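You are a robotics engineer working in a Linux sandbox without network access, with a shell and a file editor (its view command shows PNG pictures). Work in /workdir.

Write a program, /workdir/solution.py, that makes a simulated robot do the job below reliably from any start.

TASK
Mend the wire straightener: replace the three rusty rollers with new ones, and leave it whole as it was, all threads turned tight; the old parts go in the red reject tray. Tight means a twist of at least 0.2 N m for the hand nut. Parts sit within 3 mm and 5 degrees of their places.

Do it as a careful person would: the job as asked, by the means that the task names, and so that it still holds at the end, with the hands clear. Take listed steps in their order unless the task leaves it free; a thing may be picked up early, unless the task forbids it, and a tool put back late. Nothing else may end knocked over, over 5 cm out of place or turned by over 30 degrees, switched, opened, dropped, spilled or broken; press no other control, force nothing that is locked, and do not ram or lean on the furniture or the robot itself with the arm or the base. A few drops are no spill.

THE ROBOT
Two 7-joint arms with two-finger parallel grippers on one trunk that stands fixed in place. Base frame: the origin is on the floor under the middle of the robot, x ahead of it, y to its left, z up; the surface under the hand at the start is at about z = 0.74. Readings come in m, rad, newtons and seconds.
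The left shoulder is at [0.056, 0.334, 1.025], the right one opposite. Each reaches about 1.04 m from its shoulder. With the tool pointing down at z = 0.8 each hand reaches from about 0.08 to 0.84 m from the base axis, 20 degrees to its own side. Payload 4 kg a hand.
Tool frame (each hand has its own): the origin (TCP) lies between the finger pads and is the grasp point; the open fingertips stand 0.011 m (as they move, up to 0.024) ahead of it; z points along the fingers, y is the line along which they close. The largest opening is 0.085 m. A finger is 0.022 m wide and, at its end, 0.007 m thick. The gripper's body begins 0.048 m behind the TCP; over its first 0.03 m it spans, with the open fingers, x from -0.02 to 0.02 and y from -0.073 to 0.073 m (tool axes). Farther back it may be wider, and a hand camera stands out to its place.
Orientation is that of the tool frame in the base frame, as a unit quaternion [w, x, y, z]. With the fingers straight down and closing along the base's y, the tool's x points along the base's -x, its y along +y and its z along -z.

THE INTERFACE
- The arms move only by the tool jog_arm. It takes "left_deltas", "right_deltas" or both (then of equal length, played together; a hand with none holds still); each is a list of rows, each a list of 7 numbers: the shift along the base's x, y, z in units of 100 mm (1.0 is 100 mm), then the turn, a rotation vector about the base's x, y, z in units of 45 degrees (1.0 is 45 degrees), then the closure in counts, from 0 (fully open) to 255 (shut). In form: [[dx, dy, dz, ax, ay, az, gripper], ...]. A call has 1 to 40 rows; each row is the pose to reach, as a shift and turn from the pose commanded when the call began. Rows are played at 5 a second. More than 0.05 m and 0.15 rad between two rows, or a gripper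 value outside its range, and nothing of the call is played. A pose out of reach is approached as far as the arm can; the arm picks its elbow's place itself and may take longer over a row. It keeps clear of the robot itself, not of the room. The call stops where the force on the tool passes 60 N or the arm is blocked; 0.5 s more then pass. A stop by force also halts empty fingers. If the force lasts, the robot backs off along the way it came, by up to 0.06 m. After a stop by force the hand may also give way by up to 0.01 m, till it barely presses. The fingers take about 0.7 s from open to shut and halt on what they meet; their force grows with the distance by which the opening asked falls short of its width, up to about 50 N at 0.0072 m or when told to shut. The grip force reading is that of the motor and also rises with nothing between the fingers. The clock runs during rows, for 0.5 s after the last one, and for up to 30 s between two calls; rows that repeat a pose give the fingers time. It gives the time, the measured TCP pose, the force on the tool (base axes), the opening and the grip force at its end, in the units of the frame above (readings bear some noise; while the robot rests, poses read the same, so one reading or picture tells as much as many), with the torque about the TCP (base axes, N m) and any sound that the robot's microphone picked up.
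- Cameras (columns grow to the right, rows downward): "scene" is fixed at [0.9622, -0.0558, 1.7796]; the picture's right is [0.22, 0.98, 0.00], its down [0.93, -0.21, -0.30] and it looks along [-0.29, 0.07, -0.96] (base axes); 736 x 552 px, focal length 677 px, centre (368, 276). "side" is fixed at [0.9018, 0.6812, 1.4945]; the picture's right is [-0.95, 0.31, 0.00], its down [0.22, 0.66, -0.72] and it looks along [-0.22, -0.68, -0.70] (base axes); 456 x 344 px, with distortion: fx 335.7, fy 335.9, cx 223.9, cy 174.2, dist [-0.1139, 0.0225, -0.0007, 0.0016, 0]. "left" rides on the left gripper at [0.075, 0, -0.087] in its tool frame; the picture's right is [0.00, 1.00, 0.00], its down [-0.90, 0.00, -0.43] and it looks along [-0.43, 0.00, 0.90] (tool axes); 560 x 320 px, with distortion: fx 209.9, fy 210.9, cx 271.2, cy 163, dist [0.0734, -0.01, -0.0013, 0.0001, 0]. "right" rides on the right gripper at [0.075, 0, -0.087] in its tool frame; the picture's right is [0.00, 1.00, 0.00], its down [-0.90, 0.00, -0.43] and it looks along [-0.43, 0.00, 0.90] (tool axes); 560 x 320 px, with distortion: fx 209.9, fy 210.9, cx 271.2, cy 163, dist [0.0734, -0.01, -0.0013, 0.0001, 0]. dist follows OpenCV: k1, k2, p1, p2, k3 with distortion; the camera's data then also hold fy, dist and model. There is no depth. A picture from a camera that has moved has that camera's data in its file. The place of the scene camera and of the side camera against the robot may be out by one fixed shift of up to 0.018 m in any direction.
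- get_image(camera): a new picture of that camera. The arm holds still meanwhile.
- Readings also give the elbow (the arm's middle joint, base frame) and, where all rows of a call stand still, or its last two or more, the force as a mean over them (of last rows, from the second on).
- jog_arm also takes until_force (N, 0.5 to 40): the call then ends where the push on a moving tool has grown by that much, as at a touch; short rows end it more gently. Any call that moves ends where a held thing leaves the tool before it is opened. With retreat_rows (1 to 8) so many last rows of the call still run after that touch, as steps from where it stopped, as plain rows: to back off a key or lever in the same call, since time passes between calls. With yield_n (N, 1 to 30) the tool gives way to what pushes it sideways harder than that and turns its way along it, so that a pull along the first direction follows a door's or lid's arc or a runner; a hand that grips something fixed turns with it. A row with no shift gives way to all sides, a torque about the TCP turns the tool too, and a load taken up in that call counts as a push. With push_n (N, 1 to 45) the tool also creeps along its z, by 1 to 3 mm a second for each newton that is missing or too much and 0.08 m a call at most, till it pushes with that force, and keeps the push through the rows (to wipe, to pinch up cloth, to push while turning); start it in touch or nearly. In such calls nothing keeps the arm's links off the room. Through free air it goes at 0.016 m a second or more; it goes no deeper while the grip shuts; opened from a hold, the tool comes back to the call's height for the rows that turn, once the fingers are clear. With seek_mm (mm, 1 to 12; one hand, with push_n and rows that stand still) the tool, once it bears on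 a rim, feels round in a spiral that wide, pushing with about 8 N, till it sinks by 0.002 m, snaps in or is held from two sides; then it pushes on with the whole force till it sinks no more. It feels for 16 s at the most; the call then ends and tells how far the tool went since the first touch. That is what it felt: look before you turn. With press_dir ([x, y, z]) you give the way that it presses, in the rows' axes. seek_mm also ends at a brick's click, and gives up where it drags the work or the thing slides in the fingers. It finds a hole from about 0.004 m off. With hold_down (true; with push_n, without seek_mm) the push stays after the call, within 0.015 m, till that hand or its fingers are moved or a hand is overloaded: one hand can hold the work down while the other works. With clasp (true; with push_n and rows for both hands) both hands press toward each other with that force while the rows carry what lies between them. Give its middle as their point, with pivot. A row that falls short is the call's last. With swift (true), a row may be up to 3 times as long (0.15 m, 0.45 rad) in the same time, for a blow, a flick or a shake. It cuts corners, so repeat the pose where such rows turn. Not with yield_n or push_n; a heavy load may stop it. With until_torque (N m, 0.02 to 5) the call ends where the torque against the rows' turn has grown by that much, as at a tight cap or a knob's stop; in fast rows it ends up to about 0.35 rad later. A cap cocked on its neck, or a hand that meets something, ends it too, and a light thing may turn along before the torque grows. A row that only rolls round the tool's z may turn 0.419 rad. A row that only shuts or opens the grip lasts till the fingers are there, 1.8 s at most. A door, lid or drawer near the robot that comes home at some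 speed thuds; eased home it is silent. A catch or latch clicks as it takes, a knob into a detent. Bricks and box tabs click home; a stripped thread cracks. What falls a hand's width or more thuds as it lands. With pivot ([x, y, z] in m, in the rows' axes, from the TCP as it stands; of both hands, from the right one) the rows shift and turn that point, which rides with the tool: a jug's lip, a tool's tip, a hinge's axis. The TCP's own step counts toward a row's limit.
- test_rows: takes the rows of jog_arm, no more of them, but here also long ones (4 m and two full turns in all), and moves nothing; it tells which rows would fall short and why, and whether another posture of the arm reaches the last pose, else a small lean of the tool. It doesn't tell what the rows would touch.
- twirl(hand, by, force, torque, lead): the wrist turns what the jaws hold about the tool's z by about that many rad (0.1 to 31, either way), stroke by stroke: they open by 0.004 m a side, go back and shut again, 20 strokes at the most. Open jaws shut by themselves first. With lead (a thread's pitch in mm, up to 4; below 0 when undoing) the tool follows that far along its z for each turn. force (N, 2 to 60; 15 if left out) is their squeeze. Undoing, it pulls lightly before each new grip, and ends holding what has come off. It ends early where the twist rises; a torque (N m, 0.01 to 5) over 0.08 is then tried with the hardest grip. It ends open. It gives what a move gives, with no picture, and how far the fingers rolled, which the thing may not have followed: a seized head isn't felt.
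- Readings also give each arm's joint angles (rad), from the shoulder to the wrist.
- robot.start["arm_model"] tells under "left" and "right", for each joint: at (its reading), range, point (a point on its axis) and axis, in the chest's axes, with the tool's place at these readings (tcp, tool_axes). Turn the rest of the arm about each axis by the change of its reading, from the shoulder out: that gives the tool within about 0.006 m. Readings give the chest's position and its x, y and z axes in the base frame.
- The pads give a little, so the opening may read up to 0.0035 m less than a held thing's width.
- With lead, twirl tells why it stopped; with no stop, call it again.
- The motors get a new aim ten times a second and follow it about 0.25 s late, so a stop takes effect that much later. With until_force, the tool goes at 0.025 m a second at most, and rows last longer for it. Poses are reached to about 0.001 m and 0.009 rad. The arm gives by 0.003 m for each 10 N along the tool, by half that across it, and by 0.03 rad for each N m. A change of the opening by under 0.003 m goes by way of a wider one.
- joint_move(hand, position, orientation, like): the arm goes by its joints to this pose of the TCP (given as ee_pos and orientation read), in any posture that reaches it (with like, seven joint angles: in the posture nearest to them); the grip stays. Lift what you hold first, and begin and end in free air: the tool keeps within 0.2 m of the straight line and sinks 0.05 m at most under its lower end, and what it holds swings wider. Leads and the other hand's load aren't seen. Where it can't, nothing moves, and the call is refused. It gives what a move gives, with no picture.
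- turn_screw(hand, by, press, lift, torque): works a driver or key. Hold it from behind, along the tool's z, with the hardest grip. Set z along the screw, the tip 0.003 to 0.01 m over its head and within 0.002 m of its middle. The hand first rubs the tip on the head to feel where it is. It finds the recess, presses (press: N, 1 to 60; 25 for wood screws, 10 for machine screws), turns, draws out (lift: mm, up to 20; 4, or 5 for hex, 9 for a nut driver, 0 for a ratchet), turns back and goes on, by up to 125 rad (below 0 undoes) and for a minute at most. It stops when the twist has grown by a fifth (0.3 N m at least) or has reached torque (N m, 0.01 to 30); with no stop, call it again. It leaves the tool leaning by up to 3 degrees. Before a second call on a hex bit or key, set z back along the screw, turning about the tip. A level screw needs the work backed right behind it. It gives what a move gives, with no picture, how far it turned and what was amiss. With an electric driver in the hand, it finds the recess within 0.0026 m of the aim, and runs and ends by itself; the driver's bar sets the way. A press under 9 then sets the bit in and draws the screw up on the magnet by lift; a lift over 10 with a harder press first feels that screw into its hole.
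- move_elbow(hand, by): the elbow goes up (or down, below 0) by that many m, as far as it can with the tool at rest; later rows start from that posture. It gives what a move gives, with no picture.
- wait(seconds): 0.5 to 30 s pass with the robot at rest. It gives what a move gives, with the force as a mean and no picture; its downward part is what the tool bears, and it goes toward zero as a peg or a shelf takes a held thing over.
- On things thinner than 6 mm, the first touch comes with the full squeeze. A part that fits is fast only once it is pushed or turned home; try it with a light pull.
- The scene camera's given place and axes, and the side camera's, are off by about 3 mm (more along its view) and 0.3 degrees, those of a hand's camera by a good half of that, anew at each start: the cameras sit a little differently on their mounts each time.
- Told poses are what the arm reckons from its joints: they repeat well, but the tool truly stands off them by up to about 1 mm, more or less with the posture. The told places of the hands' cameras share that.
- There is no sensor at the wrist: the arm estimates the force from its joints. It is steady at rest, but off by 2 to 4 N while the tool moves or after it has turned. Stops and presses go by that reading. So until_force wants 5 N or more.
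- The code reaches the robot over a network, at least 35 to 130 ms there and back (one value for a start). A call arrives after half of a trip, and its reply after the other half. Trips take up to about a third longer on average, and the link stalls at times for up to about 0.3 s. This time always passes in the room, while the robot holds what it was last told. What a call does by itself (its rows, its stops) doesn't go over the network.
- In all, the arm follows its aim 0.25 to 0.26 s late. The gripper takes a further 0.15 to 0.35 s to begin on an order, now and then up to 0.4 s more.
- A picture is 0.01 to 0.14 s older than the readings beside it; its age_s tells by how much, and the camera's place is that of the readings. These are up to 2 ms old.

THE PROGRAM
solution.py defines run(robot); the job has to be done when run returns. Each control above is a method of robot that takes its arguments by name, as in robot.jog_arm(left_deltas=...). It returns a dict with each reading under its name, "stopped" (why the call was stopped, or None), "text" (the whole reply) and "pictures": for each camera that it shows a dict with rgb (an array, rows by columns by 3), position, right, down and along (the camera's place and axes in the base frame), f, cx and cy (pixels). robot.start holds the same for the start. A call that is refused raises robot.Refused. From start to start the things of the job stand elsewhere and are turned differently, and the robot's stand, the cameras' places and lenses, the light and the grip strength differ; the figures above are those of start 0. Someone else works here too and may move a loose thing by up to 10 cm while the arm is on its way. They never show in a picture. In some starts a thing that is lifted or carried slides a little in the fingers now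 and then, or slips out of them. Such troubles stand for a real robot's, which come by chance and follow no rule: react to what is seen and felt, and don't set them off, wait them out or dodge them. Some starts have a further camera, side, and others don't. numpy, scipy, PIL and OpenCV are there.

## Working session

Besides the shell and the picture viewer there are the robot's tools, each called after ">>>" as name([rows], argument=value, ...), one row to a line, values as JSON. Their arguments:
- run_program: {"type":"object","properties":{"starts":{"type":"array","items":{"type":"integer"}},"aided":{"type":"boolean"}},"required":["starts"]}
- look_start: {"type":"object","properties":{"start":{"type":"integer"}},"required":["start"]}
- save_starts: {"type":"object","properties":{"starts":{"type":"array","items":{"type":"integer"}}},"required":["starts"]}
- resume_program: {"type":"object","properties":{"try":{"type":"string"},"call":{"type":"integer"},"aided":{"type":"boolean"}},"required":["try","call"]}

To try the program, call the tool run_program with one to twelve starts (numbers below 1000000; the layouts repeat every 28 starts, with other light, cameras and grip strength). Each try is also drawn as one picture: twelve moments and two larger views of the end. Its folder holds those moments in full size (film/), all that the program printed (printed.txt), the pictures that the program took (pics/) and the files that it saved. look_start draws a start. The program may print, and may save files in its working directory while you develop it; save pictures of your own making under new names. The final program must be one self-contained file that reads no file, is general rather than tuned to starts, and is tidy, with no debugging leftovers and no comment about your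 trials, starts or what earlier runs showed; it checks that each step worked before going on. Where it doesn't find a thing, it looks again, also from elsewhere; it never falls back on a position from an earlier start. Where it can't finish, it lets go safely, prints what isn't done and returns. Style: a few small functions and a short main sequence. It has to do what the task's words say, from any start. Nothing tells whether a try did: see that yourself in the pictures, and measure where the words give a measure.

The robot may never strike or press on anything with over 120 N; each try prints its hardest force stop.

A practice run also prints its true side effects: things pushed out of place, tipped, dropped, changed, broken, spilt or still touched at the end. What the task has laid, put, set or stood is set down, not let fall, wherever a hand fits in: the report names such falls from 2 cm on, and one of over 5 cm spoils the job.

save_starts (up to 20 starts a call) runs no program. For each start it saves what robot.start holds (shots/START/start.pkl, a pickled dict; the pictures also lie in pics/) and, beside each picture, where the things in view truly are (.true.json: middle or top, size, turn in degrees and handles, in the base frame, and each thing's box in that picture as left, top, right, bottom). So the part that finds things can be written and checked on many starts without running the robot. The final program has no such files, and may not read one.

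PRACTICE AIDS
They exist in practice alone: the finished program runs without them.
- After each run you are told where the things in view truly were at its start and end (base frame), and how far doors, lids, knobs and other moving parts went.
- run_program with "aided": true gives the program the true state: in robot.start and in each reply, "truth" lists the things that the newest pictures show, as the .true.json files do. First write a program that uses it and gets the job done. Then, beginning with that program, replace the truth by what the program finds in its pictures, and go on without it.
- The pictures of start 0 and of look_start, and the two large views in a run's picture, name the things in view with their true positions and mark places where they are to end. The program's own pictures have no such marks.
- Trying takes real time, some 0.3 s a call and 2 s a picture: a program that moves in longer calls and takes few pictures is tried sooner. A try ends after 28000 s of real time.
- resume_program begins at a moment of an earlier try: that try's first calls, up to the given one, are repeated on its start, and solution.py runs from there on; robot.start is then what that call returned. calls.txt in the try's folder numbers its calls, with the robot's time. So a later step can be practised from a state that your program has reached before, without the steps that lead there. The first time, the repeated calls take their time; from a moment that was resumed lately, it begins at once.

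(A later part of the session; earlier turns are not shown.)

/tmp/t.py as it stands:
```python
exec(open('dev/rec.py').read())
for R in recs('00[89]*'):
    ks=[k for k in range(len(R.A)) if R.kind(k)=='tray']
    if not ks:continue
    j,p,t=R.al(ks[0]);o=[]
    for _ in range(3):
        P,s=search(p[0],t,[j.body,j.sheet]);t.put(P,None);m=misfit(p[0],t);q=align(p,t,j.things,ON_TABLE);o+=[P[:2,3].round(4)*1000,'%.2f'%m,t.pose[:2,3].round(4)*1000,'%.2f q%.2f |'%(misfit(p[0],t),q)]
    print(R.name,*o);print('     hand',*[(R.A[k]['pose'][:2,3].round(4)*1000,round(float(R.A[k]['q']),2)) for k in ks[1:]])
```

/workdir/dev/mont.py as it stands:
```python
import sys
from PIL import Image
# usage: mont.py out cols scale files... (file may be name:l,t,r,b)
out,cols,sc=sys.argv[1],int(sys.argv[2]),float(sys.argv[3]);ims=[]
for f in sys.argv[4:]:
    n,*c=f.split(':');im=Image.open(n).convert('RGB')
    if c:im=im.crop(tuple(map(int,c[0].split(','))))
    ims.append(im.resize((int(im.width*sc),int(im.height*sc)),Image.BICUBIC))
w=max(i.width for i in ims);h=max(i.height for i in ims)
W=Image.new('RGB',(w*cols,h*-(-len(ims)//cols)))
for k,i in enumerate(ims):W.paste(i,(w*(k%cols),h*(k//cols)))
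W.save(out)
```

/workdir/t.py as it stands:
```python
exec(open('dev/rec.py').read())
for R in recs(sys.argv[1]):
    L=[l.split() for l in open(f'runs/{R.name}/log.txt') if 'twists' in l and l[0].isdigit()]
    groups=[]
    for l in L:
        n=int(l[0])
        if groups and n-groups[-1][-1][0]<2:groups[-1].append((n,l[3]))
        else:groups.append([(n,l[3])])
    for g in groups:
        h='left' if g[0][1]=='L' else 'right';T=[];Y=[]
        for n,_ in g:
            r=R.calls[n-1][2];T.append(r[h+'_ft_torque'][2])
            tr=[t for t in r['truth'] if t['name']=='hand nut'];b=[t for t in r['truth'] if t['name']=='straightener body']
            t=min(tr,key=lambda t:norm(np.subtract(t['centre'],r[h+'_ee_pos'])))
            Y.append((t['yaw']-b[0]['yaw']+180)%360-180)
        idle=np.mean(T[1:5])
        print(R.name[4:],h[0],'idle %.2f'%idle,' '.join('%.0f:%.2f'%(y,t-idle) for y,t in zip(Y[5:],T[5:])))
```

>>> run_program(starts=[112,113,114,115,116,117,118,119,120,121,122,123])

```text
start 112: the program ran to its end; ended at 1245 s after 570 calls; force stops 0; side effects: none; picture: runs/018_start112/film.png
truly, at the start (base frame, m): straightener body middle [0.706, 0.094, 0.775], turned 127.0 degrees; grooved roller middle [0.746, 0.007, 0.773], turned 127.0 degrees; grooved roller middle [0.875, -0.223, 0.749], turned 129.0 degrees; grooved roller middle [0.691, -0.338, 0.749], turned -117.0 degrees; grooved roller middle [0.722, 0.106, 0.773], turned 127.0 degrees; grooved roller middle [0.671, 0.106, 0.773], turned 127.0 degrees; grooved roller middle [0.684, 0.155, 0.773], turned 127.0 degrees; grooved roller middle [0.599, -0.118, 0.749], turned 29.0 degrees; long keeper bar middle [0.69, 0.082, 0.788], turned 127.0 degrees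; short keeper bar middle [0.722, 0.106, 0.788], turned 127.0 degrees; roller guard middle [0.706, 0.094, 0.809], turned 127.0 degrees; hand nut middle [0.793, -0.022, 0.808], turned 127.0 degrees; hand nut middle [0.618, 0.209, 0.808], turned 127.0 degrees; rusty roller middle [0.759, 0.056, 0.773], turned 127.0 degrees; rusty roller middle [0.708, 0.057, 0.773], turned 127.0 degrees; rusty roller middle [0.634, 0.156, 0.773], turned 127.0 degrees
truly, at the end (base frame, m): straightener body middle [0.706, 0.094, 0.775], turned 127.0 degrees; grooved roller middle [0.746, 0.007, 0.773], turned 127.0 degrees; grooved roller middle [0.634, 0.156, 0.773], turned 100.0 degrees; grooved roller middle [0.709, 0.057, 0.773], turned -75.0 degrees; grooved roller middle [0.722, 0.106, 0.773], turned 127.0 degrees; grooved roller middle [0.671, 0.107, 0.773], turned 127.0 degrees; grooved roller middle [0.684, 0.155, 0.773], turned 127.0 degrees; grooved roller middle [0.759, 0.056, 0.773], turned -8.0 degrees; long keeper bar middle [0.691, 0.082, 0.788], turned 127.0 degrees; short keeper bar middle [0.723, 0.106, 0.788], turned 127.0 degrees; roller guard middle [0.707, 0.094, 0.809], turned 127.0 degrees; hand nut middle [0.793, -0.022, 0.808], turned 154.0 degrees; hand nut middle [0.618, 0.21, 0.808], turned -28.0 degrees; rusty roller middle [0.734, 0.35, 0.753], turned -161.0 degrees; rusty roller middle [0.618, 0.35, 0.753], turned 91.0 degrees; rusty roller middle [0.677, 0.347, 0.753], turned 139.0 degrees
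The rollers are replaced and the straightener is whole and tight.

start 113: the program ran to its end; ended at 1086 s after 475 calls; force stops 0; side effects: none; picture: runs/018_start113/film.png
truly, at the start (base frame, m): straightener body middle [0.626, -0.046, 0.775], turned 117.0 degrees; grooved roller middle [0.651, -0.138, 0.773], turned 117.0 degrees; grooved roller middle [0.591, -0.412, 0.749], turned 178.0 degrees; grooved roller middle [0.688, -0.256, 0.754], turned -55.0 degrees; grooved roller middle [0.643, -0.037, 0.773], turned 117.0 degrees; grooved roller middle [0.594, -0.028, 0.773], turned 117.0 degrees; grooved roller middle [0.615, 0.018, 0.773], turned 117.0 degrees; grooved roller middle [0.824, -0.413, 0.749], turned -169.0 degrees; long keeper bar middle [0.608, -0.055, 0.788], turned 117.0 degrees; short keeper bar middle [0.643, -0.037, 0.788], turned 117.0 degrees; roller guard middle [0.626, -0.046, 0.809], turned 117.0 degrees; hand nut middle [0.692, -0.175, 0.808], turned 117.0 degrees; hand nut middle [0.559, 0.083, 0.808], turned 117.0 degrees; rusty roller middle [0.672, -0.092, 0.773], turned 117.0 degrees; rusty roller middle [0.622, -0.083, 0.773], turned 117.0 degrees; rusty roller middle [0.565, 0.027, 0.773], turned 117.0 degrees
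truly, at the end (base frame, m): straightener body middle [0.626, -0.046, 0.775], turned 117.0 degrees; grooved roller middle [0.651, -0.138, 0.773], turned 118.0 degrees; grooved roller middle [0.672, -0.092, 0.773], turned -118.0 degrees; grooved roller middle [0.623, -0.083, 0.773], turned -56.0 degrees; grooved roller middle [0.643, -0.037, 0.773], turned 117.0 degrees; grooved roller middle [0.594, -0.028, 0.773], turned 117.0 degrees; grooved roller middle [0.615, 0.018, 0.773], turned 117.0 degrees; grooved roller middle [0.565, 0.027, 0.773], turned 170.0 degrees; long keeper bar middle [0.608, -0.056, 0.788], turned 117.0 degrees; short keeper bar middle [0.644, -0.037, 0.788], turned 118.0 degrees; roller guard middle [0.626, -0.046, 0.809], turned 117.0 degrees; hand nut middle [0.692, -0.175, 0.808], turned 4.0 degrees; hand nut middle [0.559, 0.083, 0.808], turned -3.0 degrees; rusty roller middle [0.686, 0.251, 0.753], turned -176.0 degrees; rusty roller middle [0.571, 0.25, 0.753], turned 80.0 degrees; rusty roller middle [0.625, 0.251, 0.753], turned 140.0 degrees
The rollers are replaced and the straightener is whole and tight.

start 114: the program ran to its end; ended at 1215 s after 522 calls; force stops 0; side effects: none; picture: runs/018_start114/film.png
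truly, at the start (base frame, m): straightener body middle [0.695, 0.073, 0.775], turned 105.0 degrees; grooved roller middle [0.699, -0.022, 0.773], turned 105.0 degrees; grooved roller middle [0.55, -0.024, 0.749], turned 121.0 degrees; grooved roller middle [0.559, -0.113, 0.749], turned 31.0 degrees; grooved roller middle [0.714, 0.079, 0.773], turned 105.0 degrees; grooved roller middle [0.667, 0.098, 0.773], turned 105.0 degrees; grooved roller middle [0.698, 0.139, 0.773], turned 105.0 degrees; grooved roller middle [0.774, -0.174, 0.759], turned 172.0 degrees; long keeper bar middle [0.675, 0.068, 0.788], turned 105.0 degrees; short keeper bar middle [0.714, 0.079, 0.788], turned 105.0 degrees; roller guard middle [0.695, 0.073, 0.809], turned 105.0 degrees; hand nut middle [0.732, -0.067, 0.808], turned 105.0 degrees; hand nut middle [0.657, 0.214, 0.808], turned 105.0 degrees; rusty roller middle [0.73, 0.019, 0.773], turned 105.0 degrees; rusty roller middle [0.683, 0.038, 0.773], turned 105.0 degrees; rusty roller middle [0.651, 0.158, 0.773], turned 105.0 degrees
truly, at the end (base frame, m): straightener body middle [0.695, 0.073, 0.775], turned 105.0 degrees; grooved roller middle [0.7, -0.022, 0.773], turned 105.0 degrees; grooved roller middle [0.684, 0.038, 0.773], turned 168.0 degrees; grooved roller middle [0.73, 0.019, 0.773], turned 53.0 degrees; grooved roller middle [0.714, 0.079, 0.773], turned 105.0 degrees; grooved roller middle [0.667, 0.098, 0.773], turned 105.0 degrees; grooved roller middle [0.698, 0.139, 0.773], turned 105.0 degrees; grooved roller middle [0.652, 0.158, 0.773], turned 153.0 degrees; long keeper bar middle [0.676, 0.069, 0.788], turned 105.0 degrees; short keeper bar middle [0.715, 0.078, 0.788], turned 105.0 degrees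; roller guard middle [0.695, 0.073, 0.809], turned 105.0 degrees; hand nut middle [0.732, -0.067, 0.808], turned 85.0 degrees; hand nut middle [0.657, 0.214, 0.808], turned -23.0 degrees; rusty roller middle [0.685, 0.35, 0.753], turned -170.0 degrees; rusty roller middle [0.569, 0.35, 0.753], turned 90.0 degrees; rusty roller middle [0.626, 0.353, 0.753], turned 139.0 degrees
The rollers are replaced and the straightener is whole and tight.

start 115: the program ran to its end; ended at 987 s after 438 calls; force stops 0; side effects: none; picture: runs/018_start115/film.png
truly, at the start (base frame, m): straightener body middle [0.61, -0.08, 0.775], turned 67.0 degrees; grooved roller middle [0.555, -0.158, 0.773], turned 67.0 degrees; grooved roller middle [0.802, -0.432, 0.749], turned -150.0 degrees; grooved roller middle [0.46, -0.277, 0.749], turned -95.0 degrees; grooved roller middle [0.628, -0.088, 0.773], turned 67.0 degrees; grooved roller middle [0.603, -0.043, 0.773], turned 67.0 degrees; grooved roller middle [0.652, -0.03, 0.773], turned 67.0 degrees; grooved roller middle [0.658, -0.291, 0.749], turned 75.0 degrees; long keeper bar middle [0.591, -0.072, 0.788], turned 67.0 degrees; short keeper bar middle [0.628, -0.088, 0.788], turned 67.0 degrees; roller guard middle [0.61, -0.08, 0.809], turned 67.0 degrees; hand nut middle [0.553, -0.213, 0.808], turned 67.0 degrees; hand nut middle [0.666, 0.054, 0.808], turned 67.0 degrees; rusty roller middle [0.604, -0.145, 0.773], turned 67.0 degrees; rusty roller middle [0.579, -0.101, 0.773], turned 67.0 degrees; rusty roller middle [0.627, 0.014, 0.773], turned 67.0 degrees
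truly, at the end (base frame, m): straightener body middle [0.61, -0.08, 0.775], turned 67.0 degrees; grooved roller middle [0.555, -0.158, 0.773], turned 67.0 degrees; grooved roller middle [0.627, 0.014, 0.773], turned -57.0 degrees; grooved roller middle [0.58, -0.101, 0.773], turned -71.0 degrees; grooved roller middle [0.628, -0.087, 0.773], turned 67.0 degrees; grooved roller middle [0.603, -0.043, 0.773], turned 67.0 degrees; grooved roller middle [0.652, -0.03, 0.773], turned 67.0 degrees; grooved roller middle [0.604, -0.145, 0.773], turned 0.0 degrees; long keeper bar middle [0.591, -0.071, 0.788], turned 67.0 degrees; short keeper bar middle [0.628, -0.088, 0.788], turned 67.0 degrees; roller guard middle [0.609, -0.079, 0.809], turned 67.0 degrees; hand nut middle [0.553, -0.213, 0.808], turned -41.0 degrees; hand nut middle [0.666, 0.054, 0.808], turned -84.0 degrees; rusty roller middle [0.572, 0.2, 0.753], turned 80.0 degrees; rusty roller middle [0.686, 0.2, 0.753], turned 50.0 degrees; rusty roller middle [0.63, 0.201, 0.753], turned 125.0 degrees
The rollers are replaced and the straightener is whole and tight.

start 116: the program ran to its end; ended at 1009 s after 458 calls; force stops 0; side effects: none; picture: runs/018_start116/film.png
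truly, at the start (base frame, m): straightener body middle [0.584, 0.113, 0.775], turned -58.0 degrees; grooved roller middle [0.55, 0.203, 0.773], turned -58.0 degrees; grooved roller middle [0.539, 0.353, 0.749], turned -21.0 degrees; grooved roller middle [0.84, 0.096, 0.749], turned 140.0 degrees; grooved roller middle [0.567, 0.103, 0.773], turned -58.0 degrees; grooved roller middle [0.617, 0.098, 0.773], turned -58.0 degrees; grooved roller middle [0.6, 0.05, 0.773], turned -58.0 degrees; grooved roller middle [0.812, 0.421, 0.755], turned -73.0 degrees; long keeper bar middle [0.6, 0.124, 0.788], turned -58.0 degrees; short keeper bar middle [0.567, 0.103, 0.788], turned -57.0 degrees; roller guard middle [0.584, 0.113, 0.809], turned -58.0 degrees; hand nut middle [0.506, 0.236, 0.808], turned -58.0 degrees; hand nut middle [0.661, -0.009, 0.808], turned -58.0 degrees; rusty roller middle [0.533, 0.155, 0.773], turned -58.0 degrees; rusty roller middle [0.584, 0.15, 0.773], turned -58.0 degrees; rusty roller middle [0.65, 0.046, 0.773], turned -58.0 degrees
truly, at the end (base frame, m): straightener body middle [0.584, 0.113, 0.775], turned -58.0 degrees; grooved roller middle [0.55, 0.203, 0.773], turned -58.0 degrees; grooved roller middle [0.583, 0.15, 0.773], turned -92.0 degrees; grooved roller middle [0.534, 0.155, 0.773], turned -167.0 degrees; grooved roller middle [0.567, 0.103, 0.773], turned -58.0 degrees; grooved roller middle [0.617, 0.098, 0.773], turned -58.0 degrees; grooved roller middle [0.6, 0.05, 0.773], turned -58.0 degrees; grooved roller middle [0.651, 0.045, 0.773], turned -121.0 degrees; long keeper bar middle [0.6, 0.124, 0.788], turned -58.0 degrees; short keeper bar middle [0.567, 0.103, 0.788], turned -58.0 degrees; roller guard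 middle [0.584, 0.113, 0.809], turned -58.0 degrees; hand nut middle [0.506, 0.236, 0.808], turned 154.0 degrees; hand nut middle [0.661, -0.009, 0.808], turned 154.0 degrees; rusty roller middle [0.661, -0.151, 0.753], turned -70.0 degrees; rusty roller middle [0.777, -0.151, 0.753], turned -110.0 degrees; rusty roller middle [0.721, -0.151, 0.753], turned -21.0 degrees
The rollers are replaced and the straightener is whole and tight.

start 117: the program ran to its end; ended at 1267 s after 540 calls; force stops 0; side effects: none; picture: runs/018_start117/film.png
truly, at the start (base frame, m): straightener body middle [0.654, 0.001, 0.775], turned 56.0 degrees; grooved roller middle [0.585, -0.065, 0.773], turned 56.0 degrees; grooved roller middle [0.495, -0.248, 0.749], turned 76.0 degrees; grooved roller middle [0.704, -0.322, 0.749], turned -60.0 degrees; grooved roller middle [0.67, -0.01, 0.773], turned 56.0 degrees; grooved roller middle [0.654, 0.038, 0.773], turned 56.0 degrees; grooved roller middle [0.705, 0.041, 0.773], turned 56.0 degrees; grooved roller middle [0.917, -0.268, 0.749], turned 35.0 degrees; long keeper bar middle [0.637, 0.012, 0.788], turned 56.0 degrees; short keeper bar middle [0.67, -0.01, 0.788], turned 56.0 degrees; roller guard middle [0.653, 0.001, 0.809], turned 56.0 degrees; hand nut middle [0.572, -0.119, 0.808], turned 56.0 degrees; hand nut middle [0.735, 0.121, 0.808], turned 56.0 degrees; rusty roller middle [0.635, -0.062, 0.773], turned 56.0 degrees; rusty roller middle [0.62, -0.014, 0.773], turned 56.0 degrees; rusty roller middle [0.689, 0.089, 0.773], turned 56.0 degrees
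truly, at the end (base frame, m): straightener body middle [0.653, 0.001, 0.775], turned 56.0 degrees; grooved roller middle [0.584, -0.065, 0.773], turned 56.0 degrees; grooved roller middle [0.635, -0.062, 0.773], turned 94.0 degrees; grooved roller middle [0.62, -0.014, 0.773], turned -99.0 degrees; grooved roller middle [0.67, -0.01, 0.773], turned 56.0 degrees; grooved roller middle [0.655, 0.038, 0.773], turned 56.0 degrees; grooved roller middle [0.705, 0.041, 0.773], turned 56.0 degrees; grooved roller middle [0.69, 0.089, 0.773], turned 104.0 degrees; long keeper bar middle [0.637, 0.013, 0.788], turned 56.0 degrees; short keeper bar middle [0.67, -0.01, 0.788], turned 55.0 degrees; roller guard middle [0.654, 0.002, 0.809], turned 56.0 degrees; hand nut middle [0.572, -0.119, 0.808], turned -75.0 degrees; hand nut middle [0.735, 0.121, 0.808], turned 6.0 degrees; rusty roller middle [0.683, 0.266, 0.753], turned 57.0 degrees; rusty roller middle [0.575, 0.312, 0.753], turned 102.0 degrees; rusty roller middle [0.627, 0.292, 0.753], turned 136.0 degrees
The rollers are replaced and the straightener is whole and tight.

start 118: the program ran to its end; ended at 1024 s after 444 calls; force stops 0; side effects: none; picture: runs/018_start118/film.png
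truly, at the start (base frame, m): straightener body middle [0.609, 0.133, 0.775], turned 89.0 degrees; grooved roller middle [0.587, 0.04, 0.773], turned 89.0 degrees; grooved roller middle [0.481, 0.096, 0.749], turned -123.0 degrees; grooved roller middle [0.853, -0.197, 0.749], turned -2.0 degrees; grooved roller middle [0.629, 0.132, 0.773], turned 89.0 degrees; grooved roller middle [0.59, 0.164, 0.773], turned 89.0 degrees; grooved roller middle [0.63, 0.194, 0.773], turned 89.0 degrees; grooved roller middle [0.521, -0.093, 0.749], turned 169.0 degrees; long keeper bar middle [0.589, 0.133, 0.788], turned 89.0 degrees; short keeper bar middle [0.629, 0.132, 0.788], turned 89.0 degrees; roller guard middle [0.609, 0.133, 0.809], turned 89.0 degrees; hand nut middle [0.606, -0.012, 0.808], turned 89.0 degrees; hand nut middle [0.612, 0.278, 0.808], turned 89.0 degrees; rusty roller middle [0.628, 0.07, 0.773], turned 89.0 degrees; rusty roller middle [0.588, 0.102, 0.773], turned 89.0 degrees; rusty roller middle [0.591, 0.226, 0.773], turned 89.0 degrees
truly, at the end (base frame, m): straightener body middle [0.609, 0.133, 0.775], turned 89.0 degrees; grooved roller middle [0.587, 0.04, 0.773], turned 89.0 degrees; grooved roller middle [0.628, 0.07, 0.773], turned -70.0 degrees; grooved roller middle [0.591, 0.227, 0.773], turned 77.0 degrees; grooved roller middle [0.629, 0.132, 0.773], turned 89.0 degrees; grooved roller middle [0.59, 0.165, 0.773], turned 89.0 degrees; grooved roller middle [0.63, 0.194, 0.773], turned 89.0 degrees; grooved roller middle [0.589, 0.102, 0.773], turned -145.0 degrees; long keeper bar middle [0.589, 0.133, 0.788], turned 89.0 degrees; short keeper bar middle [0.63, 0.132, 0.788], turned 89.0 degrees; roller guard middle [0.609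, 0.132, 0.809], turned 89.0 degrees; hand nut middle [0.606, -0.012, 0.808], turned -24.0 degrees; hand nut middle [0.612, 0.278, 0.808], turned -59.0 degrees; rusty roller middle [0.688, 0.4, 0.753], turned 70.0 degrees; rusty roller middle [0.572, 0.4, 0.753], turned 100.0 degrees; rusty roller middle [0.629, 0.401, 0.753], turned 149.0 degrees
The rollers are replaced and the straightener is whole and tight.

start 119: the program ran to its end; ended at 1070 s after 470 calls; force stops 0; side effects: none; picture: runs/018_start119/film.png
truly, at the start (base frame, m): straightener body middle [0.655, 0.014, 0.775], turned 68.0 degrees; grooved roller middle [0.602, -0.065, 0.773], turned 68.0 degrees; grooved roller middle [0.492, -0.203, 0.749], turned 176.0 degrees; grooved roller middle [0.49, 0.077, 0.749], turned -145.0 degrees; grooved roller middle [0.673, 0.007, 0.773], turned 68.0 degrees; grooved roller middle [0.647, 0.05, 0.773], turned 68.0 degrees; grooved roller middle [0.696, 0.064, 0.773], turned 68.0 degrees; grooved roller middle [0.505, -0.322, 0.749], turned 47.0 degrees; long keeper bar middle [0.636, 0.021, 0.788], turned 68.0 degrees; short keeper bar middle [0.673, 0.007, 0.788], turned 68.0 degrees; roller guard middle [0.655, 0.014, 0.809], turned 68.0 degrees; hand nut middle [0.601, -0.121, 0.808], turned 68.0 degrees; hand nut middle [0.708, 0.149, 0.808], turned 68.0 degrees; rusty roller middle [0.65, -0.051, 0.773], turned 68.0 degrees; rusty roller middle [0.625, -0.007, 0.773], turned 68.0 degrees; rusty roller middle [0.67, 0.108, 0.773], turned 68.0 degrees
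truly, at the end (base frame, m): straightener body middle [0.655, 0.014, 0.775], turned 68.0 degrees; grooved roller middle [0.602, -0.065, 0.773], turned 68.0 degrees; grooved roller middle [0.67, 0.108, 0.773], turned 154.0 degrees; grooved roller middle [0.625, -0.007, 0.773], turned -132.0 degrees; grooved roller middle [0.673, 0.007, 0.773], turned 68.0 degrees; grooved roller middle [0.647, 0.051, 0.773], turned 68.0 degrees; grooved roller middle [0.696, 0.064, 0.773], turned 68.0 degrees; grooved roller middle [0.65, -0.051, 0.773], turned 76.0 degrees; long keeper bar middle [0.635, 0.022, 0.788], turned 68.0 degrees; short keeper bar middle [0.673, 0.006, 0.788], turned 68.0 degrees; roller guard middle [0.654, 0.015, 0.809], turned 68.0 degrees; hand nut middle [0.601, -0.121, 0.808], turned -61.0 degrees; hand nut middle [0.708, 0.149, 0.808], turned -78.0 degrees; rusty roller middle [0.688, 0.305, 0.753], turned 54.0 degrees; rusty roller middle [0.576, 0.274, 0.753], turned 81.0 degrees; rusty roller middle [0.636, 0.288, 0.753], turned 132.0 degrees
The rollers are replaced and the straightener is whole and tight.

start 120: the program ran to its end; ended at 1026 s after 441 calls; force stops 0; side effects: none; picture: runs/018_start120/film.png
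truly, at the start (base frame, m): straightener body middle [0.617, -0.085, 0.775], turned 93.0 degrees; grooved roller middle [0.602, -0.179, 0.773], turned 93.0 degrees; grooved roller middle [0.814, -0.14, 0.749], turned -104.0 degrees; grooved roller middle [0.719, -0.118, 0.749], turned 76.0 degrees; grooved roller middle [0.637, -0.084, 0.773], turned 93.0 degrees; grooved roller middle [0.595, -0.055, 0.773], turned 93.0 degrees; grooved roller middle [0.633, -0.022, 0.773], turned 93.0 degrees; grooved roller middle [0.842, -0.23, 0.749], turned -9.0 degrees; long keeper bar middle [0.597, -0.086, 0.788], turned 93.0 degrees; short keeper bar middle [0.637, -0.084, 0.788], turned 93.0 degrees; roller guard middle [0.617, -0.085, 0.809], turned 93.0 degrees; hand nut middle [0.625, -0.23, 0.808], turned 93.0 degrees; hand nut middle [0.609, 0.06, 0.808], turned 93.0 degrees; rusty roller middle [0.64, -0.146, 0.773], turned 93.0 degrees; rusty roller middle [0.599, -0.117, 0.773], turned 93.0 degrees; rusty roller middle [0.592, 0.007, 0.773], turned 93.0 degrees
truly, at the end (base frame, m): straightener body middle [0.617, -0.085, 0.775], turned 93.0 degrees; grooved roller middle [0.602, -0.179, 0.773], turned 93.0 degrees; grooved roller middle [0.598, -0.117, 0.773], turned -112.0 degrees; grooved roller middle [0.64, -0.146, 0.773], turned 90.0 degrees; grooved roller middle [0.637, -0.084, 0.773], turned 93.0 degrees; grooved roller middle [0.595, -0.055, 0.773], turned 93.0 degrees; grooved roller middle [0.633, -0.022, 0.773], turned 93.0 degrees; grooved roller middle [0.592, 0.007, 0.773], turned 96.0 degrees; long keeper bar middle [0.597, -0.085, 0.788], turned 94.0 degrees; short keeper bar middle [0.636, -0.084, 0.788], turned 94.0 degrees; roller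 guard middle [0.618, -0.086, 0.809], turned 93.0 degrees; hand nut middle [0.625, -0.23, 0.808], turned -17.0 degrees; hand nut middle [0.609, 0.06, 0.808], turned -35.0 degrees; rusty roller middle [0.788, 0.2, 0.753], turned -179.0 degrees; rusty roller middle [0.672, 0.2, 0.753], turned 81.0 degrees; rusty roller middle [0.733, 0.201, 0.753], turned 130.0 degrees
The rollers are replaced and the straightener is whole and tight.

start 121: the program ran to its end; ended at 927 s after 374 calls; force stops 0; side effects: none; picture: runs/018_start121/film.png
truly, at the start (base frame, m): straightener body middle [0.654, -0.067, 0.775], turned 160.0 degrees; grooved roller middle [0.735, -0.117, 0.773], turned 160.0 degrees; grooved roller middle [0.615, -0.263, 0.749], turned 157.0 degrees; grooved roller middle [0.505, -0.231, 0.749], turned -154.0 degrees; grooved roller middle [0.66, -0.048, 0.773], turned 160.0 degrees; grooved roller middle [0.618, -0.075, 0.773], turned 160.0 degrees; grooved roller middle [0.602, -0.027, 0.773], turned 160.0 degrees; grooved roller middle [0.752, -0.254, 0.749], turned 174.0 degrees; long keeper bar middle [0.647, -0.086, 0.788], turned 160.0 degrees; short keeper bar middle [0.66, -0.048, 0.788], turned 160.0 degrees; roller guard middle [0.654, -0.067, 0.809], turned 160.0 degrees; hand nut middle [0.79, -0.116, 0.808], turned 160.0 degrees; hand nut middle [0.517, -0.018, 0.808], turned 160.0 degrees; rusty roller middle [0.719, -0.069, 0.773], turned 160.0 degrees; rusty roller middle [0.676, -0.096, 0.773], turned 160.0 degrees; rusty roller middle [0.559, -0.054, 0.773], turned 160.0 degrees
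truly, at the end (base frame, m): straightener body middle [0.654, -0.067, 0.775], turned 160.0 degrees; grooved roller middle [0.735, -0.117, 0.773], turned 160.0 degrees; grooved roller middle [0.676, -0.096, 0.773], turned -137.0 degrees; grooved roller middle [0.719, -0.069, 0.773], turned 156.0 degrees; grooved roller middle [0.66, -0.048, 0.773], turned 160.0 degrees; grooved roller middle [0.617, -0.075, 0.773], turned 160.0 degrees; grooved roller middle [0.602, -0.027, 0.773], turned 160.0 degrees; grooved roller middle [0.661, -0.197, 0.762], turned -167.0 degrees; long keeper bar middle [0.471, -0.599, 0.746], turned 160.0 degrees; short keeper bar middle [0.62, 0.061, 0.746], turned 160.0 degrees; roller guard middle [0.561, -0.51, 0.754], turned 160.0 degrees; hand nut middle [0.685, -0.229, 0.748], turned -140.0 degrees; hand nut middle [0.531, -0.15, 0.748], turned 47.0 degrees; rusty roller middle [0.686, 0.2, 0.753], turned -174.0 degrees; rusty roller middle [0.573, 0.201, 0.753], turned 131.0 degrees; rusty roller middle [0.627, 0.2, 0.753], turned 159.0 degrees
Stopped: no room to put the roller. Not done: swap_rollers, put_together, go_home

start 122: the program ran to its end; ended at 1013 s after 441 calls; force stops 0; side effects: none; picture: runs/018_start122/film.png
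truly, at the start (base frame, m): straightener body middle [0.646, -0.084, 0.775], turned 94.0 degrees; grooved roller middle [0.632, -0.178, 0.773], turned 94.0 degrees; grooved roller middle [0.604, -0.466, 0.749], turned 87.0 degrees; grooved roller middle [0.521, -0.238, 0.749], turned 3.0 degrees; grooved roller middle [0.666, -0.082, 0.773], turned 94.0 degrees; grooved roller middle [0.624, -0.054, 0.773], turned 94.0 degrees; grooved roller middle [0.661, -0.02, 0.773], turned 94.0 degrees; grooved roller middle [0.867, -0.32, 0.749], turned 102.0 degrees; long keeper bar middle [0.626, -0.085, 0.788], turned 94.0 degrees; short keeper bar middle [0.666, -0.082, 0.788], turned 94.0 degrees; roller guard middle [0.646, -0.084, 0.809], turned 94.0 degrees; hand nut middle [0.655, -0.228, 0.808], turned 94.0 degrees; hand nut middle [0.636, 0.061, 0.808], turned 94.0 degrees; rusty roller middle [0.67, -0.144, 0.773], turned 94.0 degrees; rusty roller middle [0.628, -0.116, 0.773], turned 94.0 degrees; rusty roller middle [0.619, 0.008, 0.773], turned 94.0 degrees
truly, at the end (base frame, m): straightener body middle [0.646, -0.084, 0.775], turned 94.0 degrees; grooved roller middle [0.632, -0.178, 0.773], turned 94.0 degrees; grooved roller middle [0.628, -0.116, 0.773], turned 107.0 degrees; grooved roller middle [0.669, -0.144, 0.773], turned 29.0 degrees; grooved roller middle [0.666, -0.082, 0.773], turned 94.0 degrees; grooved roller middle [0.624, -0.054, 0.773], turned 94.0 degrees; grooved roller middle [0.661, -0.02, 0.773], turned 94.0 degrees; grooved roller middle [0.62, 0.008, 0.773], turned -145.0 degrees; long keeper bar middle [0.626, -0.085, 0.788], turned 94.0 degrees; short keeper bar middle [0.666, -0.082, 0.788], turned 94.0 degrees; roller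 guard middle [0.647, -0.084, 0.809], turned 94.0 degrees; hand nut middle [0.655, -0.228, 0.808], turned -26.0 degrees; hand nut middle [0.636, 0.061, 0.808], turned -35.0 degrees; rusty roller middle [0.689, 0.2, 0.753], turned 100.0 degrees; rusty roller middle [0.572, 0.201, 0.753], turned 80.0 degrees; rusty roller middle [0.628, 0.2, 0.753], turned 130.0 degrees
The rollers are replaced and the straightener is whole and tight.

start 123: the program ran to its end; ended at 1045 s after 448 calls; force stops 0; side effects: none; picture: runs/018_start123/film.png
truly, at the start (base frame, m): straightener body middle [0.64, 0.005, 0.775], turned 99.0 degrees; grooved roller middle [0.635, -0.09, 0.773], turned 99.0 degrees; grooved roller middle [0.672, -0.385, 0.749], turned -20.0 degrees; grooved roller middle [0.425, -0.323, 0.749], turned 110.0 degrees; grooved roller middle [0.66, 0.008, 0.773], turned 99.0 degrees; grooved roller middle [0.615, 0.032, 0.773], turned 99.0 degrees; grooved roller middle [0.65, 0.069, 0.773], turned 99.0 degrees; grooved roller middle [0.843, -0.039, 0.749], turned -21.0 degrees; long keeper bar middle [0.62, 0.001, 0.788], turned 99.0 degrees; short keeper bar middle [0.66, 0.008, 0.788], turned 99.0 degrees; roller guard middle [0.64, 0.005, 0.809], turned 99.0 degrees; hand nut middle [0.664, -0.138, 0.808], turned 99.0 degrees; hand nut middle [0.616, 0.148, 0.808], turned 99.0 degrees; rusty roller middle [0.67, -0.053, 0.773], turned 99.0 degrees; rusty roller middle [0.625, -0.029, 0.773], turned 99.0 degrees; rusty roller middle [0.605, 0.093, 0.773], turned 99.0 degrees
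truly, at the end (base frame, m): straightener body middle [0.64, 0.005, 0.775], turned 99.0 degrees; grooved roller middle [0.635, -0.091, 0.773], turned 99.0 degrees; grooved roller middle [0.626, -0.029, 0.773], turned -3.0 degrees; grooved roller middle [0.669, -0.053, 0.773], turned 145.0 degrees; grooved roller middle [0.66, 0.008, 0.773], turned 99.0 degrees; grooved roller middle [0.615, 0.032, 0.773], turned 99.0 degrees; grooved roller middle [0.65, 0.069, 0.773], turned 99.0 degrees; grooved roller middle [0.605, 0.093, 0.773], turned -43.0 degrees; long keeper bar middle [0.62, 0.001, 0.788], turned 99.0 degrees; short keeper bar middle [0.659, 0.008, 0.788], turned 99.0 degrees; roller guard middle [0.641, 0.004, 0.809], turned 99.0 degrees; hand nut middle [0.664, -0.138, 0.808], turned -39.0 degrees; hand nut middle [0.616, 0.148, 0.808], turned -27.0 degrees; rusty roller middle [0.689, 0.302, 0.753], turned -161.0 degrees; rusty roller middle [0.581, 0.3, 0.753], turned 90.0 degrees; rusty roller middle [0.633, 0.302, 0.753], turned 139.0 degrees
The rollers are replaced and the straightener is whole and tight.
```

View /workdir/runs/018_start121/film.png

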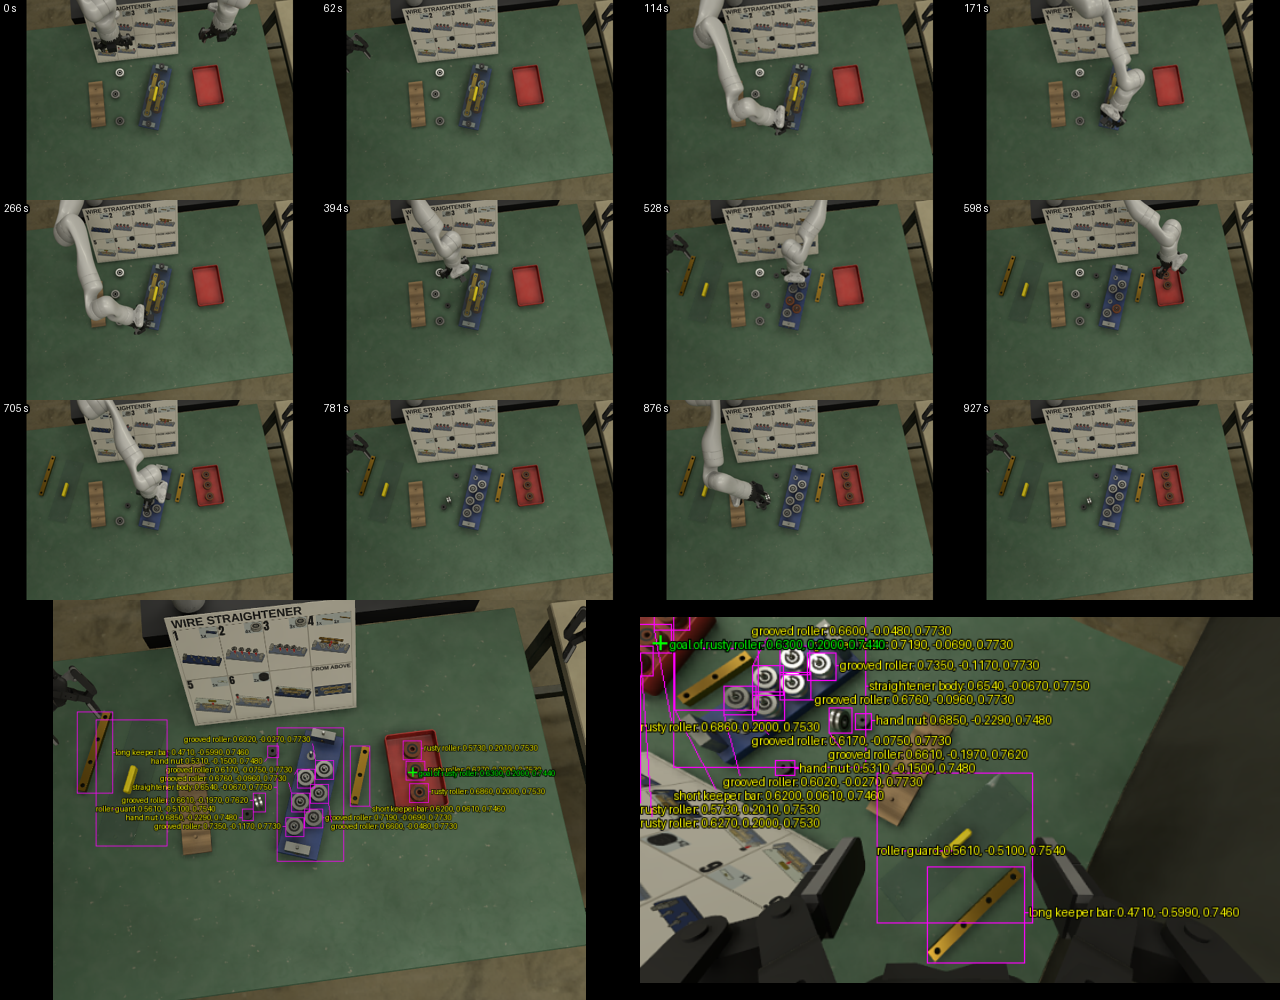

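```bash
cd /workdir; cp t.py dev/torques.py; python3 dev/torques.py '015_*' | cut -c1-230; ls runs/018_start121/pics | tail -50 | grep png | tr '\n' ' '; sed -n '300,375p' runs/018_start121/calls.txt | awk '{printf "%s:%s%s ",$1,$2,substr($4,1,1)}'
```

```text
start56 r idle -0.13 23:0.06 20:0.25 16:0.25 13:0.07 10:0.18 8:0.52 7:0.48 7:0.26 7:0.19 7:0.23 7:0.12 7:0.04 7:0.19 7:0.04 6:0.70 3:0.65 0:0.53
start56 l idle -0.32 -138:-0.20 -138:-0.18 -138:-0.04 -140:0.09 -143:0.22 -146:0.36 -148:0.39 -151:0.43 -154:0.49 -157:0.61
start61 r idle 0.17 -117:-0.31 -118:0.45 -121:0.32 -124:0.42 -127:0.49 -130:0.66 -133:0.61
start61 l idle -0.15 -21:-0.01 -23:0.46 -26:0.26 -30:0.54 -33:0.40 -34:0.55 -34:0.51 -34:0.47
start68 r idle -0.06 -96:0.10 -96:0.11 -96:0.00 -97:0.23 -100:0.52 -102:0.29 -105:0.41 -108:0.32 -111:0.58 -114:0.52 -115:0.68
start68 l idle -0.02 -129:-0.12 -129:0.04 -129:0.43 -132:0.57 -134:0.42 -137:0.45 -140:0.44 -143:0.67
start73 r idle 0.02 -110:-0.10 -110:-0.14 -110:0.34 -113:0.34 -116:0.62 -119:0.40 -122:0.52
start73 l idle 0.01 -114:0.04 -115:0.24 -115:0.18 -114:0.12 -115:0.42 -115:0.66 -118:0.70
start75 r idle 0.03 -77:-0.16 -77:0.01 -77:0.21 -80:0.39 -82:0.56 -86:0.49 -88:0.56
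start75 l idle 0.19 -126:0.07 -126:0.12 -126:-0.03 -126:0.19 -128:0.41 -131:0.37 -134:0.47 -137:0.61 -140:0.74
start76 l idle 0.04 -98:-0.08 -98:-0.01 -98:0.29 -101:0.30 -104:0.44 -107:0.50 -110:0.58
start76 r idle -0.06 -102:0.09 -104:0.30 -108:0.58 -111:0.33 -114:0.54 -117:0.77 -120:0.86
start77 r idle -0.12 -102:0.06 -102:0.07 -102:0.04 -102:0.26 -104:0.55 -107:0.39 -110:0.58
start77 l idle -0.02 -139:-0.09 -139:0.12 -139:0.20 -140:0.34 -143:0.36 -146:0.62 -148:0.76
355_right.png 356_scene.png 359_left.png 361_left.png 363_left.png 365_scene.png 367_right.png 369_right.png 371_right.png 373_right.png 375_right.png 377_right.png 380_left.png 382_left.png 385_left.png 388_right.png 390_right.png 392_right.png 397_scene.png 398_scene.png 399_scene.png 400_scene.png 401_scene.png 402_scene.png 407_right.png 300:710.7j 301:710.7g 302:712.8j 303:714.8j 304:716.6j 305:717.8j 306:720.3j 307:721.4j 308:722.6j 309:725.9j 310:726.0g 311:730.0j 312:730.0g 313:733.9j 314:733.9g 315:737.8j 316:737.8g 317:743.0j 318:743.1g 319:746.9j 320:747.0g 321:750.8j 322:750.9g 323:755.2g 324:763.9j 325:768.3j 326:768.3g 327:772.2j 328:772.2g 329:776.1j 330:776.1g 331:781.3j 332:781.4g 333:785.2j 334:785.3g 335:789.2j 336:789.2g 337:793.1j 338:793.1g 339:799.7j 340:799.7g 341:803.6j 342:803.6g 343:807.5j 344:807.5g 345:815.3j 346:817.6j 347:817.7g 348:821.5j 349:821.5g 350:825.4j 351:825.4g 352:834.9j 353:838.5j 354:838.6g 355:842.5j 356:842.5g 357:846.4j 358:846.4g 359:850.1j 360:852.1j 361:853.9j 362:855.5j 363:855.5g 364:866.1g 365:875.5g 366:885.2g 367:894.8g 368:904.8g 369:918.8j 370:920.3j 371:921.8j 372:923.1j 373:923.2g 374:927.3j 
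```

```bash
cd /workdir && ls runs/018_start121/pics | grep png | tail -36 | head -14 | tr '\n' ' '; cd runs/018_start121/pics; python3 ../../../dev/mont.py /workdir/v/m.png 3 0.75 $(ls | grep png | grep -v scene | tail -22 | sed -n '1,6p;19,22p'); cat 392_right.json | head -c 600
```

```text
319_right.png 325_right.png 331_right.png 332_scene.png 334_right.png 343_scene.png 345_right.png 347_right.png 349_right.png 351_right.png 353_right.png 355_right.png 356_scene.png 359_left.png {"position": [0.656, -0.2769, 0.9402], "right": [-0.9961, -0.0881, -0.0001], "down": [-0.0796, 0.8999, 0.4286], "along": [-0.0377, 0.427, -0.9035], "f": 209.9, "cx": 271.2, "cy": 163.0, "fy": 210.9, "dist": [0.0734, -0.01, -0.0013, 0.0001, 0], "model": "radial", "age_s": 0.029}
```

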